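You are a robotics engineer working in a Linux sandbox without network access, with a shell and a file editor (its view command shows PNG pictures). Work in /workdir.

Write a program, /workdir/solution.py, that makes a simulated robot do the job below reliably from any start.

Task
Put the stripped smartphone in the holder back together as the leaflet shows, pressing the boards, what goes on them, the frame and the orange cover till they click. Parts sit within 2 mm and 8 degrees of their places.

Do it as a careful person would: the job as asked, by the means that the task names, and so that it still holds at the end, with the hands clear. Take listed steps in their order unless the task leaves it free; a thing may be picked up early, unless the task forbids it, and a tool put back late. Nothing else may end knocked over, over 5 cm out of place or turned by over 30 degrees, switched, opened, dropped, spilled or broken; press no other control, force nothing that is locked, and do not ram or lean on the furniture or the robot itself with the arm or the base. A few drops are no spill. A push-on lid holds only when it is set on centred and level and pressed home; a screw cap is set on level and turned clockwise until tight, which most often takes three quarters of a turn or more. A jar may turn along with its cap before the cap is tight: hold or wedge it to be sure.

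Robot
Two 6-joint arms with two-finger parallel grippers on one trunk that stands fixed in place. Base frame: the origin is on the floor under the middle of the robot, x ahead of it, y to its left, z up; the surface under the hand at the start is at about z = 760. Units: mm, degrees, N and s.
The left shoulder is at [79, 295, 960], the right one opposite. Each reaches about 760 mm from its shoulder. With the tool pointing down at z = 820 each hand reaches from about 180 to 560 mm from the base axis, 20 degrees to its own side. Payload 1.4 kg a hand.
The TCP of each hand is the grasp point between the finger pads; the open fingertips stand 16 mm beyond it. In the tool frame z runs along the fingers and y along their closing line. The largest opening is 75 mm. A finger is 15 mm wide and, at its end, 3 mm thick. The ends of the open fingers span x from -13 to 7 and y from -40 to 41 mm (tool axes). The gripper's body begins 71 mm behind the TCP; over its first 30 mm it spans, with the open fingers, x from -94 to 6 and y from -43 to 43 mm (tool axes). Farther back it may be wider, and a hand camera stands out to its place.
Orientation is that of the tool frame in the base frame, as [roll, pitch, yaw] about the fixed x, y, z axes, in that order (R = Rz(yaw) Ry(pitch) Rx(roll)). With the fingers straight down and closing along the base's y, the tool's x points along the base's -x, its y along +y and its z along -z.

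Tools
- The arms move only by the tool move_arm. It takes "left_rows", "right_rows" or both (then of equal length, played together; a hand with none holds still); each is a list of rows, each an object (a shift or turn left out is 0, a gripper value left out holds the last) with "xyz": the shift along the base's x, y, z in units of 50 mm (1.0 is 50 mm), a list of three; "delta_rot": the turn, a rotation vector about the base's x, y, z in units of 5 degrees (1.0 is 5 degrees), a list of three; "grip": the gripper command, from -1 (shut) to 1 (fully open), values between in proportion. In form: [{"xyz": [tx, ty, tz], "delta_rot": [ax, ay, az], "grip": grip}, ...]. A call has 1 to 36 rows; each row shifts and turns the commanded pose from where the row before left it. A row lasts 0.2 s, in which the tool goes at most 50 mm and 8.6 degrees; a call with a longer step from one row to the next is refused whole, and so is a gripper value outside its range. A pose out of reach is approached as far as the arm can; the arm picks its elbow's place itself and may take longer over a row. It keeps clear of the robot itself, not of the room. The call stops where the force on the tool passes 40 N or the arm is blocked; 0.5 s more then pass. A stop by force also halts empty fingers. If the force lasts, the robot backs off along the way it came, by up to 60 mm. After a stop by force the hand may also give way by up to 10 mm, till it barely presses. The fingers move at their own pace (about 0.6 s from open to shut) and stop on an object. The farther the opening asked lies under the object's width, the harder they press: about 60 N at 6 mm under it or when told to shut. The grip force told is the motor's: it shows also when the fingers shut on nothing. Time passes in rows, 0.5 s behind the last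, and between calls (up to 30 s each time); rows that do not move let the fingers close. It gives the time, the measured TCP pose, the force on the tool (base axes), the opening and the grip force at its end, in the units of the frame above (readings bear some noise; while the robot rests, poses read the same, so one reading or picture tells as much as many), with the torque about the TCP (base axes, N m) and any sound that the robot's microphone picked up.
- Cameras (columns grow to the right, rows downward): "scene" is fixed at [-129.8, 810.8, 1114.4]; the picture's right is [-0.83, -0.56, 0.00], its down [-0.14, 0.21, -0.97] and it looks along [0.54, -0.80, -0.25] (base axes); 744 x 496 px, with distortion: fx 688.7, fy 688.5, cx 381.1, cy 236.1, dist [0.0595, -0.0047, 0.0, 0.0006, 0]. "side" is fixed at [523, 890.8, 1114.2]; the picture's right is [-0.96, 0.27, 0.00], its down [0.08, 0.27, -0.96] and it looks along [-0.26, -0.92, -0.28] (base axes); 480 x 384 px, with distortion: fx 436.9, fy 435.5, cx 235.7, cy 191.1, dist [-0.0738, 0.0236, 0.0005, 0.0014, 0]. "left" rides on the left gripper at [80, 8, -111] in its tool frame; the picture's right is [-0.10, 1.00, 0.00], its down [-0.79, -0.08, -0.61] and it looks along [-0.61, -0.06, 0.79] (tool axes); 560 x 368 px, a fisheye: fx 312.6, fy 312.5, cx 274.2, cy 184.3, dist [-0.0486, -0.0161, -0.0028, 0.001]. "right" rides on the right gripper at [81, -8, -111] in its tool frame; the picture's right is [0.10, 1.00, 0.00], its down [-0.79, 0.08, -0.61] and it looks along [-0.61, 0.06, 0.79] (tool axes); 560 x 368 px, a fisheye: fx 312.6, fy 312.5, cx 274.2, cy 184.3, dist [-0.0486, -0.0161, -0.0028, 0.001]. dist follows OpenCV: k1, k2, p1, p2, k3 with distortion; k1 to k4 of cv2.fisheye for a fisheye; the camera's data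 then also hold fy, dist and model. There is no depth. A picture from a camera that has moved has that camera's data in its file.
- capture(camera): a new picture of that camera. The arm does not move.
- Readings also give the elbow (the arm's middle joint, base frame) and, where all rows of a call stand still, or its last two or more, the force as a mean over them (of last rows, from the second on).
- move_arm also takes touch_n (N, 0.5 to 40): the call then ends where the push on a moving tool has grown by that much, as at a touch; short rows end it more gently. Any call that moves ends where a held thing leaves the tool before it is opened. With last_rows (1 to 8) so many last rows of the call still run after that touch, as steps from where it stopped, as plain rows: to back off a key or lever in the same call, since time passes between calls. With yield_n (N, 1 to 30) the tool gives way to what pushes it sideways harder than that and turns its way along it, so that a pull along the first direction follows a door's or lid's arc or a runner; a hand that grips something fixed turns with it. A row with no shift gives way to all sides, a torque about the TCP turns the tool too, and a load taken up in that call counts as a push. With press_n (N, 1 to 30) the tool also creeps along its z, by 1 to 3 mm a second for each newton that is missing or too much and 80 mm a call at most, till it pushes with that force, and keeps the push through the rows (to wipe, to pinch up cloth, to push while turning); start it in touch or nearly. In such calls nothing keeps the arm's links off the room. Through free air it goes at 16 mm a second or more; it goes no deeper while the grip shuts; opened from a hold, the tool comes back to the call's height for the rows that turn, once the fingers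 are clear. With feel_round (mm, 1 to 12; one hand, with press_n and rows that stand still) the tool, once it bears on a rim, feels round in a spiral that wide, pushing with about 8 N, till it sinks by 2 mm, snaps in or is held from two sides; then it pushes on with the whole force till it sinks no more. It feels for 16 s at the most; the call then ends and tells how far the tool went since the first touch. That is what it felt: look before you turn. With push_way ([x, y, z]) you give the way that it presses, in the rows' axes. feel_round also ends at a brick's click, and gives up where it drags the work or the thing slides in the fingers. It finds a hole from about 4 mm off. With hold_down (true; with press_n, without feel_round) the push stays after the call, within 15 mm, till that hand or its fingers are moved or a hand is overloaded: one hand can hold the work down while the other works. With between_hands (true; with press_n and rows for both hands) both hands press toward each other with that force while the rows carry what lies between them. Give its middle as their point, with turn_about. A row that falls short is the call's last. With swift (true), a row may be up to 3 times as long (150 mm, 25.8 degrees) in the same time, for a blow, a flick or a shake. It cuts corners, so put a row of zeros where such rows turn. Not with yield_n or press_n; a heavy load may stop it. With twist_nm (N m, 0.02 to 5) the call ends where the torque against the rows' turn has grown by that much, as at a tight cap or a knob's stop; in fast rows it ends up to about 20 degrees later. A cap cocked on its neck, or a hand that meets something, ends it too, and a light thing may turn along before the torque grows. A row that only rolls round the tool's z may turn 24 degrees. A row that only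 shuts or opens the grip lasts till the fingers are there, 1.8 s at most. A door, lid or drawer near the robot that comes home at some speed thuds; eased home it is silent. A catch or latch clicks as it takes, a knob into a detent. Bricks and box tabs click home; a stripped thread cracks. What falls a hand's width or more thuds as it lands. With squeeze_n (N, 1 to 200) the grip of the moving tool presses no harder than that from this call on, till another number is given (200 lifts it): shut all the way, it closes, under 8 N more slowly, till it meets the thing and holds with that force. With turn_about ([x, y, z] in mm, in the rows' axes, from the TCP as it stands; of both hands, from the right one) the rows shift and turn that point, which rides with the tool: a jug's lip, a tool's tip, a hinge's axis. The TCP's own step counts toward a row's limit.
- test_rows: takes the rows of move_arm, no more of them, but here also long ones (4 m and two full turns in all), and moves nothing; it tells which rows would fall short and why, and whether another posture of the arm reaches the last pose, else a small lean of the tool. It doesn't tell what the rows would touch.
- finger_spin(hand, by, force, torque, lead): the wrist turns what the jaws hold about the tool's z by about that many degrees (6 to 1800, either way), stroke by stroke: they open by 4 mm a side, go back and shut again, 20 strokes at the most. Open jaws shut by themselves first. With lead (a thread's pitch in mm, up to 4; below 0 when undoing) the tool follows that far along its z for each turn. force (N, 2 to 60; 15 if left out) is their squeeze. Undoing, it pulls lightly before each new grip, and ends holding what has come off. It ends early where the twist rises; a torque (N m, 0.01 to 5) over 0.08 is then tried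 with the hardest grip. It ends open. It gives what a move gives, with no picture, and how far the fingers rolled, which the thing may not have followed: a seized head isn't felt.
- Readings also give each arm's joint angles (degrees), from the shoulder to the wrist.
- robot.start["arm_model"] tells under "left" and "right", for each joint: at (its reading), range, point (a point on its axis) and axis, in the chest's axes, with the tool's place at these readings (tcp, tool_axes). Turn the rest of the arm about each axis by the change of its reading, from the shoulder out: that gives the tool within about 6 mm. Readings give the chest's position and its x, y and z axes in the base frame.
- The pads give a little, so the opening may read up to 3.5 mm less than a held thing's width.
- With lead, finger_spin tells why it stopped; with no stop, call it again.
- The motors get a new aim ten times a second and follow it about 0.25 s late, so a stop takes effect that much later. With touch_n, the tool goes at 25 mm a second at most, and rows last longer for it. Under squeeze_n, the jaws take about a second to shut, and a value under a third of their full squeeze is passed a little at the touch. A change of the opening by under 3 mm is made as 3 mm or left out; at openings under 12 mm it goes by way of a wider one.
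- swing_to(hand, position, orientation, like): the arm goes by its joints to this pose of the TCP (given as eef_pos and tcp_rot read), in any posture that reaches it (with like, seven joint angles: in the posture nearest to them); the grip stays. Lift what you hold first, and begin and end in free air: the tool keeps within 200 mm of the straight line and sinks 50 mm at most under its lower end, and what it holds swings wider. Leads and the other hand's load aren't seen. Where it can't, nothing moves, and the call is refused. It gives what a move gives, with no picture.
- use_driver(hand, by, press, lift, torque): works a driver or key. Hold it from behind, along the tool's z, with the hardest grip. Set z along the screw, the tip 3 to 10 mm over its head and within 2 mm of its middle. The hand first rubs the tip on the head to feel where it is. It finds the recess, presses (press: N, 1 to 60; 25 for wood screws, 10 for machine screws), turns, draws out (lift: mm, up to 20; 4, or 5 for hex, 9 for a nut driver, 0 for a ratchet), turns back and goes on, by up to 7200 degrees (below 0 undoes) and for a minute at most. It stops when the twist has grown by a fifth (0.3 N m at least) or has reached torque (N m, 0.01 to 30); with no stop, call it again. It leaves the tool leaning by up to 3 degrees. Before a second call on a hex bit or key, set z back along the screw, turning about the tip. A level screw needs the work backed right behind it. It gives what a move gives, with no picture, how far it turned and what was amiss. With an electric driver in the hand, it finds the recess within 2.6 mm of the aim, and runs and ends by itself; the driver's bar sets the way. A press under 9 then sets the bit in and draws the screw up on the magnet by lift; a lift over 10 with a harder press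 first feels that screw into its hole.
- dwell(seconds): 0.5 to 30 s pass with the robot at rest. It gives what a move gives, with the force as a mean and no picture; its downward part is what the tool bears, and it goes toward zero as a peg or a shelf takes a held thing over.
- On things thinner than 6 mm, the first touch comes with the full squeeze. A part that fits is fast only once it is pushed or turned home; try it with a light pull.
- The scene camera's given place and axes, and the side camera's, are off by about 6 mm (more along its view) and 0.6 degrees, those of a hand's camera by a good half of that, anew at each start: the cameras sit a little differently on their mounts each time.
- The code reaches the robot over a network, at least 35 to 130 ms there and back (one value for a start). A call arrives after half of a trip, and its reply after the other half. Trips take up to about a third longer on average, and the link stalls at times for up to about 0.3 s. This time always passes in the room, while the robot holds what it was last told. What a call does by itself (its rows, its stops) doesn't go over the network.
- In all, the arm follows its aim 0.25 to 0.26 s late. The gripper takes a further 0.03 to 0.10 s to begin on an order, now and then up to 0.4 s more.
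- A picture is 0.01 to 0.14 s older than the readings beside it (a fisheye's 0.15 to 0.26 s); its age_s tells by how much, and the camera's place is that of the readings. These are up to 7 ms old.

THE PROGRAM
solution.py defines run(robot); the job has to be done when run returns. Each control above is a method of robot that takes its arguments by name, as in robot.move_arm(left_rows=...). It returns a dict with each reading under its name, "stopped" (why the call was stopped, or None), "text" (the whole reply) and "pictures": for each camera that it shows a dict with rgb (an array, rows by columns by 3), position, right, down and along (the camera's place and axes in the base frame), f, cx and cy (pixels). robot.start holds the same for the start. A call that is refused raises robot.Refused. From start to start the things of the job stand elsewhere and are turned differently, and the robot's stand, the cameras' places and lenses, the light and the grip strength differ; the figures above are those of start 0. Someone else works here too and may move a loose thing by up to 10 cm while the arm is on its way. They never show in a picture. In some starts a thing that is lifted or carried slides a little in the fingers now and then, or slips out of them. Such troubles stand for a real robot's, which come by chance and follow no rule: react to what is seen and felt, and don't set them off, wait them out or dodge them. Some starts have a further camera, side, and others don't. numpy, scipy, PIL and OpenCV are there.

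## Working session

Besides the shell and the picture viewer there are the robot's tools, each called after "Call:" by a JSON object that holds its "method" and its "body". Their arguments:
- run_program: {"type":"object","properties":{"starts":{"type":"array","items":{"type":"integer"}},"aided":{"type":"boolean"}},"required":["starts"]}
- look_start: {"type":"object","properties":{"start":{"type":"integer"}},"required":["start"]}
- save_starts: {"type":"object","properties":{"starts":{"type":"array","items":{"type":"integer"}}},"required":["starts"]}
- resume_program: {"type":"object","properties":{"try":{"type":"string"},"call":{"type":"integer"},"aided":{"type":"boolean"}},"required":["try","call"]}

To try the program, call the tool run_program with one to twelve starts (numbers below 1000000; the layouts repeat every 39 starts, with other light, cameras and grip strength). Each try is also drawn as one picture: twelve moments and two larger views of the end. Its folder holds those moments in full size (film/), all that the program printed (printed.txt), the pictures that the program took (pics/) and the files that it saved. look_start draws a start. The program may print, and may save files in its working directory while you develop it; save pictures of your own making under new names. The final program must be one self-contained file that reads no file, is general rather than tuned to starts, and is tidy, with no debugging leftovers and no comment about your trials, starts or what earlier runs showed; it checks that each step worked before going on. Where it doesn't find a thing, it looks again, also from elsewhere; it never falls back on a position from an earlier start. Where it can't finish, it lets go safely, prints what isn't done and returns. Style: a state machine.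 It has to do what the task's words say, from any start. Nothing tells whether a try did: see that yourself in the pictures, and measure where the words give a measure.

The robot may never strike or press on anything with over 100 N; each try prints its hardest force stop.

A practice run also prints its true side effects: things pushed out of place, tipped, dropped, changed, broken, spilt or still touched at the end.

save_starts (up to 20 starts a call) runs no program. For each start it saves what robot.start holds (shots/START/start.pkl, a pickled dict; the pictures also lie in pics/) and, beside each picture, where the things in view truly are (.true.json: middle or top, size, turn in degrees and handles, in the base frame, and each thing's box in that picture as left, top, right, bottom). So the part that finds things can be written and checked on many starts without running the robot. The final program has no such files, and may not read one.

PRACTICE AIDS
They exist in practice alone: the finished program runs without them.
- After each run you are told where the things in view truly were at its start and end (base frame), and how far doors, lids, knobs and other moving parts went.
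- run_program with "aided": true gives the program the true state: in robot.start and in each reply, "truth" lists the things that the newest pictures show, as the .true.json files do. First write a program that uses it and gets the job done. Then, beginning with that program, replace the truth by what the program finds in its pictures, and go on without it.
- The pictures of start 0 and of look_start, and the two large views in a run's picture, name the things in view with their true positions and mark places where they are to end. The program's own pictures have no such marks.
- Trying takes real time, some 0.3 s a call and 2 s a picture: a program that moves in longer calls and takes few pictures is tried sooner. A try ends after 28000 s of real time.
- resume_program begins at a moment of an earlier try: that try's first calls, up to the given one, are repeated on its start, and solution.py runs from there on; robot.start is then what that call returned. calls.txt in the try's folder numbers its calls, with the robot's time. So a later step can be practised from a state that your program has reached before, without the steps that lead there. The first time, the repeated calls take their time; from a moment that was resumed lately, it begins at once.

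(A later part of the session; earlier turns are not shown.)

```bash
cd /workdir/dev; ls; wc -l src/*; cat src/40_arm.py
```

```text
__pycache__
aid.py
an14.py
an14b.py
an16.py
ba.pkl
ba.py
bias.py
blk.py
build.py
bv.py
cal.py
cam.py
close.py
col.pkl
col.py
colfit.py
colres.py
colstat.py
data
data_true.pkl
dbg_chart.py
dbg_cmp.py
dbg_odd.py
devrun.py
ds.py
dyn.py
dyn2.py
e1.py
e2.py
e3.py
e4.py
ed.py
edge.py
exp1.py
exp2.py
fba.py
fric.py
fuse.py
fv.py
gba.pkl
gba.py
gba2.py
guard.py
heard.py
ins.py
kin.py
leaf.py
lg
lv.py
mkchk.py
mkdata.py
mktrue.py
mont.py
ortho.py
ov.py
over.py
pba.py
pba_battery.pkl
pba_charging.pkl
pba_clip.pkl
pba_cover.pkl
pba_earpiece.pkl
pba_frame.pkl
pba_headphone.pkl
pba_logic.pkl
pba_loud.pkl
pba_main.pkl
pba_motor.pkl
pba_selfie.pkl
pba_shield.pkl
pba_sim.pkl
pba_strip.pkl
pba_wide.pkl
ph.py
ph2.py
plot.py
pops.py
pre.py
rc.py
reach.py
rn.py
s16_32.pkl
s16_9.pkl
sm.py
src
src_021
src_025
src_026
src_027
src_027b
src_029
src_032
stops.py
stub.py
t1.py
t_aud.py
t_aud2.py
t_chk.py
t_close.py
t_dim.py
t_drift.py
t_dz.py
t_ex.py
t_exp.py
t_find.py
t_gap.py
t_holds.py
t_land.py
t_mat.py
t_neg.py
t_phone.py
t_plan.py
t_seat.py
t_st2.py
t_stock.py
t_tilt.py
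t_u.py
t_why.py
t_z.py
t_z2.py
truth.py
tv.py
views.pkl
vs.py
wr.py
xl.py
zoom.py
   106 src/10_geometry.py
   109 src/20_shapes.py
   225 src/25_parts.py
   299 src/30_view.py
   341 src/35_find.py
   435 src/40_arm.py
   107 src/50_grasp.py
   284 src/60_plan.py
   618 src/70_job.py
  2524 total


# ---------------------------------------------------------------- an arm

class Trouble(Exception):
    """A step that didn't go as planned."""


class Dropped(Trouble):
    """The part has left the fingers."""


class Blocked(Trouble):
    """The hand has met something, or takes its own firm push for that; it has eased off."""


class Chain:
    """An arm's joints as its motors reckon them, in the base frame."""

    def __init__(self, start, name):
        model = start["arm_model"][name]
        chest = pose(np.array(start["chest axes"]).T, start["chest position"])
        self.used = [i for i, (low, high) in enumerate(model["range"]) if high > low]
        self.zero = np.array(model["at"])[self.used] * DEG
        self.limits = np.array(model["range"])[self.used].T * DEG
        self.points = apply(chest, model["point"])[self.used]
        self.axes = unit(np.array(model["axis"]) @ chest[:3, :3].T)[self.used]
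        self.tool = chest @ pose(np.array(model["tool_axes"]).T, model["tcp"])
        self.tool[:3, :3] = Rotation.from_matrix(self.tool[:3, :3]).as_matrix()

    def forward(self, q):
        """The tool's pose and its Jacobian."""
        rotation, place, axes, points = np.eye(3), np.zeros(3), [], []
        for axis, point, angle in zip(self.axes, self.points, q - self.zero):
            axes.append(rotation @ axis)
            points.append(rotation @ point + place)
            rotation = rotation @ spin(axis, angle)
            place = points[-1] - rotation @ point
        tool = pose(rotation, place) @ self.tool
        a, r = np.array(axes).T, (tool[:3, 3] - np.array(points)).T
        return tool, np.array([a[1] * r[2] - a[2] * r[1], a[2] * r[0] - a[0] * r[2], a[0] * r[1] - a[1] * r[0], *a])

    def guess(self, goal):
        """Rough joint angles for a pose; None where the arm is too short for it."""
        upper, fore = np.linalg.norm(np.diff(self.points[1:4], axis=0), axis=1)
        shoulder = self.points[1] - self.points[0]
        x, y, z = apply(goal, WRIST) - self.points[0]
        bearing = math.atan2(y, x)
        pitch = math.atan2(goal[0, 2] * math.cos(bearing) + goal[1, 2] * math.sin(bearing), -goal[2, 2])
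        out = math.hypot(x, y) - math.hypot(*shoulder[:2]) - WRIST_LINK * math.sin(pitch)
        up = z - shoulder[2] + WRIST_LINK * math.cos(pitch)
        span = math.hypot(out, up)
        if span > upper + fore + 2:
            return None
        bend = max(0.25, 2 * math.acos(min(1.0, span / (upper + fore))))
        raised = math.atan2(out, up) - bend / 2
        roll = (math.atan2(-goal[0, 1], goal[1, 1]) - bearing + math.pi) % (2 * math.pi) - math.pi
        return np.array([bearing * self.axes[0, 2], raised, bend + 0.25, math.pi - pitch - raised - bend - 0.25,
                         math.pi / 2, roll * self.axes[5, 2]])

    def solve(self, goal, q, margin=0.0):
        """Joint angles for a pose, sought from q on; None where it is out of reach."""
        weights, last = np.array([1, 1, 1, 200, 200, 200.0]), math.inf
        for count in range(60):
            tool, jacobian = self.forward(q)
            miss = miss_between(tool, goal) * weights
            size = np.linalg.norm(miss)
            if size < 0.01:
                return q
            if count > 8 and size > 0.97 * last:
                break
            a, last = jacobian * weights[:, None], size
            change = np.linalg.solve(a.T @ a + np.eye(6) * (0.1 + 5 * size), a.T @ miss)
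            q = np.clip(q + change * min(1, 0.5 / np.abs(change).max()), self.limits[0] + margin, self.limits[1] - margin)
        return None


class Arm:
    """One arm with its hand and camera. Poses are those of the true hand, in the mat frame.

    A Kalman filter learns from each picture of the bench how the true hand differs from the
    readings: the base's pose, joint offsets, sag, the tool's seat and the joints' passing play.
    """

    BASE, OFFSET, SAG, SEAT, PLAY = slice(0, 6), slice(6, 12), slice(12, 15), slice(15, 21), slice(21, 27)
    PLAY_SPREAD = np.array([0.16, 0.1, 0.12, 0.24, 0.2, 0.2]) * DEG
    KICK = np.array([0.3, 1.2, 0.7, 0.3, 0.3, 0.6]) * DEG       # a passing push of the aim that overcomes friction
    LEAST = np.array([0.03, 0.04, 0.08, 0.08, 0.08, 0.2]) * DEG     # smaller steps aren't worth a kick
    STIFFNESS = np.array([80, 80, 80, 10, 10, 10.0]) * 1000     # N mm a radian
    FLEX = 0.07     # the share of a load by which the links bend
    MOST_LAG = 118.0        # the robot takes an aim that stays farther off for a blocked arm

    def __init__(self, robot, name, sounds):
        self.robot, self.name, self.sounds = robot, name, sounds
        self.side = 1 if name == "left" else -1
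        self.chain = Chain(robot.start, name)
        self.gripped = None     # the opening at which the fingers hold a part
        self.clicked = False
        self.read(robot.start)
        self.aim = self.q.copy()
        self.mount = inverse(self.reading) @ View(robot.start["pictures"][name]).camera
        self.base = np.eye(4)
        self.state = np.zeros(27)
        self.state[[4, 7]] = -0.8 * DEG, 0.65 * DEG
        self.spread = np.diag(np.concatenate([
            [20, 30, 5, 0.5 * DEG, 0.5 * DEG, 3 * DEG], np.array([1, 1, 1.5, 2.5, 2.5, 2.5]) * DEG,
            np.full(3, 0.7 * DEG), [0.5, 0.5, 0.5, 0.25 * DEG, 0.25 * DEG, 0.25 * DEG], self.PLAY_SPREAD]) ** 2)
        self.seen_at = self.q.copy()
        self.kick = self.KICK.copy()
        self.load = np.zeros(6)     # the part of the aim that makes the hand press
        self.rest = self.chain.solve(hand_pose((270, 340 * self.side, 1000), 10 * self.side), self.q)

    # -- where the hand is

    def read(self, reply):
        self.reply = reply
        angles = Rotation.from_euler("xyz", reply[self.name + "_tcp_rot"], degrees=True)
        self.reading = pose(angles.as_matrix(), reply[self.name + "_eef_pos"])
        joints = np.array(reply[self.name + "_joint angles"])[self.chain.used] * DEG
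        tool, jacobian = self.chain.forward(joints)
        weights = np.repeat([1 / 0.04, 1 / (0.035 * DEG)], 3)
        slopes = jacobian * weights[:, None]
        self.q = joints + np.linalg.solve(slopes.T @ slopes + np.eye(6) / (0.05 * DEG) ** 2,
                                          slopes.T @ (weights * miss_between(tool, self.reading)))
        self.force = np.array(reply.get(self.name + "_mean force", reply[self.name + "_force"]))
        self.opening, self.squeeze = reply[self.name + "_width"], reply[self.name + "_grasp_force"]
        heard = str(reply.get("heard"))
        self.sounds.update(snap=heard.count("snap"), pop=heard.count("pop"))
        if "snap" in heard or "pop" in heard:
            self.clicked = heard.rfind("snap") > heard.rfind("pop")

    def slack(self, q, state):
        """True joint angles less the read ones."""
        slack = state[self.OFFSET] + state[self.PLAY]
        slack[1:4] += state[self.SAG] * [math.sin(q[1]) + math.sin(q[1] + q[2]) - 1.5,
                                        math.sin(q[1] + q[2]) - 0.8, math.cos(q[1] + q[2] + q[3]) + 0.9]
        return slack

    def hand_at(self, q, state=None):
        state = self.state if state is None else state
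        tool = self.chain.forward(q + self.slack(q, state))[0]
        return from_twist(state[self.BASE]) @ self.base @ tool @ from_twist(state[self.SEAT])

    @property
    def hand(self):
        return self.hand_at(self.q)

    @property
    def shoulder(self):
        return apply(self.base, self.chain.points[0])

    def joints_for(self, hand, near=None, margin=2.0):
        """The readings at which the true hand has this pose, or None."""
        tool = inverse(from_twist(self.state[self.BASE]) @ self.base) @ hand @ inverse(from_twist(self.state[self.SEAT]))
        guess = self.chain.guess(tool)
        q = None if guess is None else self.chain.solve(tool, guess if near is None else near, -4 * DEG)
        if q is None:
            return None
        q = q - self.slack(q, self.state)
        low, high = self.chain.limits
        return q if np.all(q > low + margin * DEG) and np.all(q < high - margin * DEG) else None

    def capture(self):
        """A picture from the hand's camera, with the readings that belong to it."""
        view = View(self.robot.capture(camera=self.name)["pictures"][self.name])
        view.q, view.opening = self.q, self.opening
        return view

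    def inside(self, view):
        """A view as one of the hand's own frame, for looking at what the fingers hold."""
        view = copy.copy(view)
        view.camera = self.mount
        view.hide_hand(self.mount, 1)
        return view

    def locate(self, view, edges, cargo=()):
        """Finds the bench in a picture, learns from it, and gives the view its true camera pose."""
        if self.load.any():     # a hand that presses is bent, and teaches nothing
            known = self.state.copy(), self.spread.copy(), self.seen_at, self.load
            self.load = np.zeros(6)
            self.spread[self.PLAY, self.PLAY] += np.diag((2 * self.PLAY_SPREAD) ** 2)
            self.locate(view, edges, cargo)
            self.state, self.spread, self.seen_at, self.load = known
            return view
        kept = np.ones(27)
        kept[self.PLAY] = 0.9 * np.exp(-np.abs(view.q - self.seen_at) / (1.5 * DEG))
        self.state, self.spread, self.seen_at = self.state * kept, self.spread * np.outer(kept, kept), view.q
        self.spread[self.PLAY, self.PLAY] += np.diag((1 - kept[self.PLAY] ** 2) * self.PLAY_SPREAD ** 2)
        hand = self.hand_at(view.q)
        view.camera = hand @ self.mount
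        view.hide_hand(self.mount, 3, cargo)
        slopes = np.array([to_twist(hand @ inverse(self.hand_at(view.q, self.state + nudge))) / 1e-4
                           for nudge in 1e-4 * np.eye(27)]).T
        information = np.linalg.inv(slopes @ self.spread @ slopes.T)
        fit = fit_edges([(view, edges)], np.eye(4), information, (6, 4, 2.5, 1.5))
        if fit.share < 0.5 or np.trace(np.linalg.inv(information)[:3, :3]) > 10 ** 2:
            tries = [fit_edges([(view, edges)], guess, information, (10, 7, 4, 2.5, 1.5), np.eye(4))
                     for guess in find_bench(view)]
            fit = max([fit] + tries, key=lambda f: f.matched)
        view.fit = fit      # dev
        if fit.matched > 40 and fit.share > 0.3:
            gain = self.spread @ slopes.T @ information
            self.state = self.state + gain @ to_twist(fit.pose)
            self.spread = self.spread - gain @ (np.linalg.inv(information) - np.linalg.inv(fit.information)) @ gain.T
            self.spread = (self.spread + self.spread.T) / 2
            view.camera = inverse(fit.pose) @ view.camera
            left = inverse(self.hand_at(view.q)) @ view.camera @ inverse(self.mount)
            self.state[self.SEAT] = to_twist(from_twist(self.state[self.SEAT]) @ left)
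        view.hand = view.camera @ inverse(self.mount)
        return view

    def find_mount(self, views):
        """Learns from the fingers' outlines how the camera truly sits on the hand."""
        for view in views:
            view.camera = np.eye(4)
        sights = [(view, moved(finger_edges(view.opening), inverse(self.mount))) for view in views]
        tries = [fit_edges(sights, shift(x, y), certainty((2, 2, 4), 0.2), (8, 5, 3, 2, 1.5), np.eye(4))
                 for x in (-3, 0, 3) for y in (-3, 0, 3)]
        fit = max(tries, key=lambda f: f.matched)
        self.mount = self.mount @ inverse(fit.pose)
        return fit

    # -- room

    def clearance(self, hand, opening=FULL_OPENING):
        """How far the hand's body keeps from the bench, the leaflet and the robot's stand."""
        hull = apply(hand, HAND_HULL)
        near_holder = np.all(np.abs(hull[:, :2]) < np.array(HOLDER[:2]) + 30, axis=1)
        gaps = [(hull[:, 2] - np.where(near_holder, 32, 11)).min()]
        hull = np.vstack([hull, apply(hand, finger_corners(opening, 1)), apply(hand, finger_corners(opening, -1))])
        aside = np.maximum(LEAFLET_SPAN[0] - hull[:, 1], hull[:, 1] - LEAFLET_SPAN[1]) - 25
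        gaps.append(np.maximum((hull - LEAFLET_FOOT) @ LEAFLET_NORMAL, aside).min())
        return min(*gaps, self.from_stand(hull))

    def from_stand(self, points):
        """How far points keep from the robot's stand and shoulders."""
        points = apply(inverse(self.base), points)
        return min(np.maximum(points[:, 0] - STAND_FRONT, points[:, 2] - STAND_TOP).min() - 10,
                   np.linalg.norm(np.abs(points[:, :2]) - np.abs(self.chain.points[0, :2]), axis=1).min() - PILLAR)

    def reach(self, hand, opening=FULL_OPENING, near=None):
        """Joint angles for a pose that leaves the hand room, or None."""
        return self.joints_for(hand, near) if self.clearance(hand, opening) > 3 else None

    def above(self, q):
        """Postures that lead from this one up to the travelling height."""
        hand, postures = self.hand_at(q), []
        inward = unit((self.shoulder - hand[:3, 3]) * [1, 1, 0])
        while hand[2, 3] < TRAVEL_Z - 1:
            rise = min(TRAVEL_Z - hand[2, 3], 25.0)
            for draw in (0, 0.3, 0.7, 1.5):
                higher = shift(*(rise * (UP + draw * inward))) @ hand
                found = self.joints_for(higher, postures[-1] if postures else q, 0.5)
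                if found is not None and found[2] > min(q[2], 14 * DEG) - DEG:
                    break
            else:
                break
            hand = higher
            postures.append(found)
        return postures

    def passable(self, start, end):
        ends = [self.hand_at(start), self.hand_at(end)]
        hands = [self.hand_at(start + (end - start) * part) for part in np.linspace(0, 1, 14)[1:-1]]
        return (min(map(self.clearance, hands)) > min(15, *(self.clearance(hand) - 3 for hand in ends))
                and min(hand[2, 3] for hand in hands) > min(TRAVEL_Z, *(hand[2, 3] for hand in ends)) - 8)

    def route(self, end):
        """Postures that lead to a goal over everything on the bench."""
        out, back = [self.aim] + self.above(self.aim), [end] + self.above(end)
        ways = [[]]
        for part in (0.3, 0.6, 1.0):
            ways.append([q + part * (self.rest - q) * [0, 1, 1, 1, 1, 0] for q in (out[-1], back[-1])])
        for way in ways:
            stops = [out[-1]] + way + [back[-1]]
            if all(self.passable(a, b) for a, b in zip(stops, stops[1:])):
                break
        return out[1:] + way + back[::-1]

    # -- moving

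    def rows(self, path):
        tools = [self.chain.forward(q)[0] for q in [self.aim, *path]]
        return [{"xyz": ((b[:3, 3] - a[:3, 3]) / 50).tolist(),
                 "delta_rot": (to_vector(b[:3, :3] @ a[:3, :3].T) / (5 * DEG)).tolist()}
                for a, b in zip(tools, tools[1:])]

    def play(self, path, opening=None, **options):
        """Sends joint angles as rows."""
        rows = self.rows(path)
        if opening is not None:
            rows[0]["grip"] = float(np.clip(2 * opening / FULL_OPENING - 1, -1, 1))
        for chunk in np.array_split(rows, math.ceil(len(rows) / 36)):
            self.read(self.robot.move_arm(**{self.name + "_rows": list(chunk)}, **options))
            if self.reply["stopped"]:
                self.aim, self.load = self.q.copy(), np.zeros(6)
            if self.gripped and (self.opening < self.gripped - 2.5 or self.squeeze < 8 or "left the tool" in str(self.reply["stopped"])):
                self.aim, self.gripped = self.q.copy(), None
                raise Dropped("the part slipped out of the fingers")
            if self.reply["stopped"]:
                return False
        self.aim = np.array(path[-1])
        return True

    def ramp(self, stops, speed=35.0, start=None):
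        """Joint angles from the aim through these postures, in steps that a row can make."""
        path = []
        for start, end in zip([self.aim if start is None else start] + stops, stops):
            knots = [self.chain.forward(start + (end - start) * part)[0] for part in np.linspace(0, 1, 7)]
            steps = np.array([apart(a, b) for a, b in zip(knots, knots[1:])])
            count = max(1, math.ceil(6.3 * (steps / (speed, min(7.5, speed))).max()))
            path += [start + (end - start) * i / count for i in range(1, count + 1)]
        return path

    def travel(self, end, opening=None):
        """Goes to a posture through free air."""
        if end is None:
            raise Trouble(f"the {self.name} arm doesn't reach that far")
        for _ in range(3):
            path = self.ramp(self.route(end))
            way = np.sign(end - ([self.aim] + path)[max(len(path) - 3, 0)])
            went = self.play(path + [end + 0.7 * way * self.kick, end], opening)
            if went and np.all(np.array(apart(self.hand, self.hand_at(end))) < (14, 3)):
                return
            self.aim = self.q.copy()
        raise Trouble(f"the {self.name} arm can't get to its goal")

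    def slopes(self, point, q):
        """How a point of the hand moves, and the hand turns, with each joint."""
        jacobian = np.kron(np.eye(2), self.base[:3, :3]) @ self.chain.forward(q + self.slack(q, self.state))[1]
        jacobian[:3] += np.cross(jacobian[3:].T, self.hand_at(q)[:3, :3] @ point).T
        return jacobian

    def step(self, stops, speed=12.0, opening=None, first=()):
        """Moves through these postures, with a kick that frees the joints from friction."""
        end = stops[-1]
        change = end - ([self.q] + stops)[-2]
        way = np.sign(change) * (np.abs(change) > self.LEAST)
        path = self.ramp([*first, *(q + way * self.kick for q in self.ramp(stops, speed, self.q))])
        if not self.play(path + [end, end], opening):
            raise Blocked(f"the {self.name} hand met something")

    def line(self, goal, point=TIP):
        """Postures that carry a point of the hand straight to where it is in a pose."""
        start, stops = self.hand @ shift(*point), [self.q]
        miss = miss_between(start, goal @ shift(*point))
        count = math.ceil(max(np.linalg.norm(miss[:3]) / 12, np.linalg.norm(miss[3:]) / (3 * DEG), 0.1))
        for part in np.arange(1, count + 1) / count:
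            there = pose(from_vector(part * miss[3:]) @ start[:3, :3], start[:3, 3] + part * miss[:3])
            stops.append(self.joints_for(there @ shift(*-point), stops[-1], 1.0))
            if stops[-1] is None:
                raise Trouble(f"the {self.name} arm doesn't reach that far")
        return stops[1:]

    def glide(self, goal, point=TIP, speed=12.0, opening=None):
        self.aim = self.q.copy()
        self.step(self.line(goal, point), speed, opening)

    def servo(self, goal, mm, degrees=1.0, point=TIP, tries=10):
        """Brings a point of the hand to where it is in a pose near by; tells whether it got within the tolerance."""
        tolerance = np.concatenate([np.broadcast_to(mm, 3), np.broadcast_to(degrees, 3) * DEG])
        weights = tolerance[:3].min() / tolerance
        for count in range(tries + 1):
            miss = miss_between(self.hand @ shift(*point), goal @ shift(*point))
            self.aim = self.q.copy()
            self.count = count      # dev
            if np.abs(miss / tolerance).max() < 1 + max(count - tries / 2, 0) / tries:
                return True
            if count == tries:
                return False
            if np.linalg.norm(miss[:3]) > 5 or np.linalg.norm(miss[3:]) > 2.5 * DEG:
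                self.glide(goal, point)
                continue
            slopes = self.slopes(point, self.q) * weights[:, None]
            reluctance = np.diag(np.array([0.2, 0.3, 1, 0.6, 1, 0.8]) * (1 if count else 0.3) / DEG) ** 2
            change = np.linalg.solve(slopes.T @ slopes + reluctance, slopes.T @ (weights * miss))
            before = self.q
            self.step([self.aim + change * (0.7 if count else 0.9)])
            made, asked = (self.q - before) * np.sign(change), np.abs(change) > 1.5 * self.LEAST
            self.kick *= np.where(asked & (made < 0.2 * np.abs(change)), 1.08, 1)
            self.kick *= np.where(asked & (made > 1.5 * np.abs(change) + self.LEAST), 0.88, 1)
            self.kick = np.clip(self.kick, 0.6 * self.KICK, 1.7 * self.KICK)

    def land(self, drop, early, point=TIP):
        """Goes straight down onto what lies this far below, or up to so much higher, and stays lightly on it."""
        self.aim, start = self.q.copy(), apply(self.hand, point)[2]
        self.step(self.line(shift(z=-drop - 3.5) @ self.hand, point), 3.0)
        for _ in range(3):
            if start - apply(self.hand, point)[2] < drop - early:       # friction has held the arm up
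                self.play([self.aim + self.line(shift(z=-2) @ self.hand, point)[-1] - self.q] * 2)
        self.load = self.aim - self.q

    def bear(self, forces, point=TIP, stops=None):
        """Presses with these forces in turn at a point of the hand, which meanwhile passes through postures."""
        anchor, path = self.aim - self.load - self.q, []
        for force, q in zip(forces, stops or [self.q] * len(forces)):
            slopes = self.slopes(point, q)
            self.load = slopes[:3].T @ force / self.STIFFNESS
            # a stretched arm digs in, or lifts off, where its shoulder lags behind a sideways move
            dive = abs(slopes[2, 1]) * np.linalg.solve(slopes, [*force[:2], 0, 0, 0, 0])[1]
            self.load[1] += self.kick[1] * np.sign(dive) * np.clip((abs(dive) - 3) / 6, 0, 0.8)
            path.append(anchor + q + self.load)
        lag = np.linalg.norm(slopes[:3] @ self.load)
        if lag > self.MOST_LAG:
            self.load *= self.MOST_LAG / lag
            path += [path[-1], path[-1], anchor + q + self.load]
        if not self.play(self.ramp(path) + path[-1:]):
            raise Blocked(f"the {self.name} hand met something")

    def ease(self):
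        """Stops pressing, all but enough to keep the hand from springing up."""
        goal = self.q + np.clip(self.load, -self.KICK, self.KICK) * [0, 0.6, 0.6, 0, 0, 0] - self.FLEX * self.load
        self.load = np.zeros(6)
        self.play(self.ramp([goal + 0.25 * (self.aim - goal), goal], 7) + [goal])

    def lift(self, rise):
        """Stops pressing and rises, straight or, where the arm is too short for that, towards the shoulder."""
        self.load = np.zeros(6)
        inward = unit((self.shoulder - self.hand[:3, 3]) * [1, 1, 0])
        goals = [shift(*(rise * (UP + draw * inward))) @ self.hand for draw in (0, 0.3, 0.8)]
        goal = next((goal for goal in goals if self.joints_for(goal, self.q, 1.0) is not None), goals[0])
        with contextlib.suppress(Blocked):
            self.step(self.line(goal), 8, None, self.ramp([self.q]) + [self.q])
        for _ in range(2):
            if self.hand[2, 3] < goal[2, 3] - 0.4 * rise:
                log("  lift short", goal[2, 3] - self.hand[2, 3], rise)  # dev
                self.glide(shift(z=goal[2, 3] - self.hand[2, 3]) @ self.hand, speed=5)

    def grip(self, opening, squeeze):
        self.gripped = None
        self.play([self.aim] * (2 + min(5, int(abs(opening - self.opening) / 3))), opening, squeeze_n=squeeze)

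    def park(self):
        if np.abs(self.q - self.rest).max() > 3 * DEG:
            self.travel(self.rest)
```

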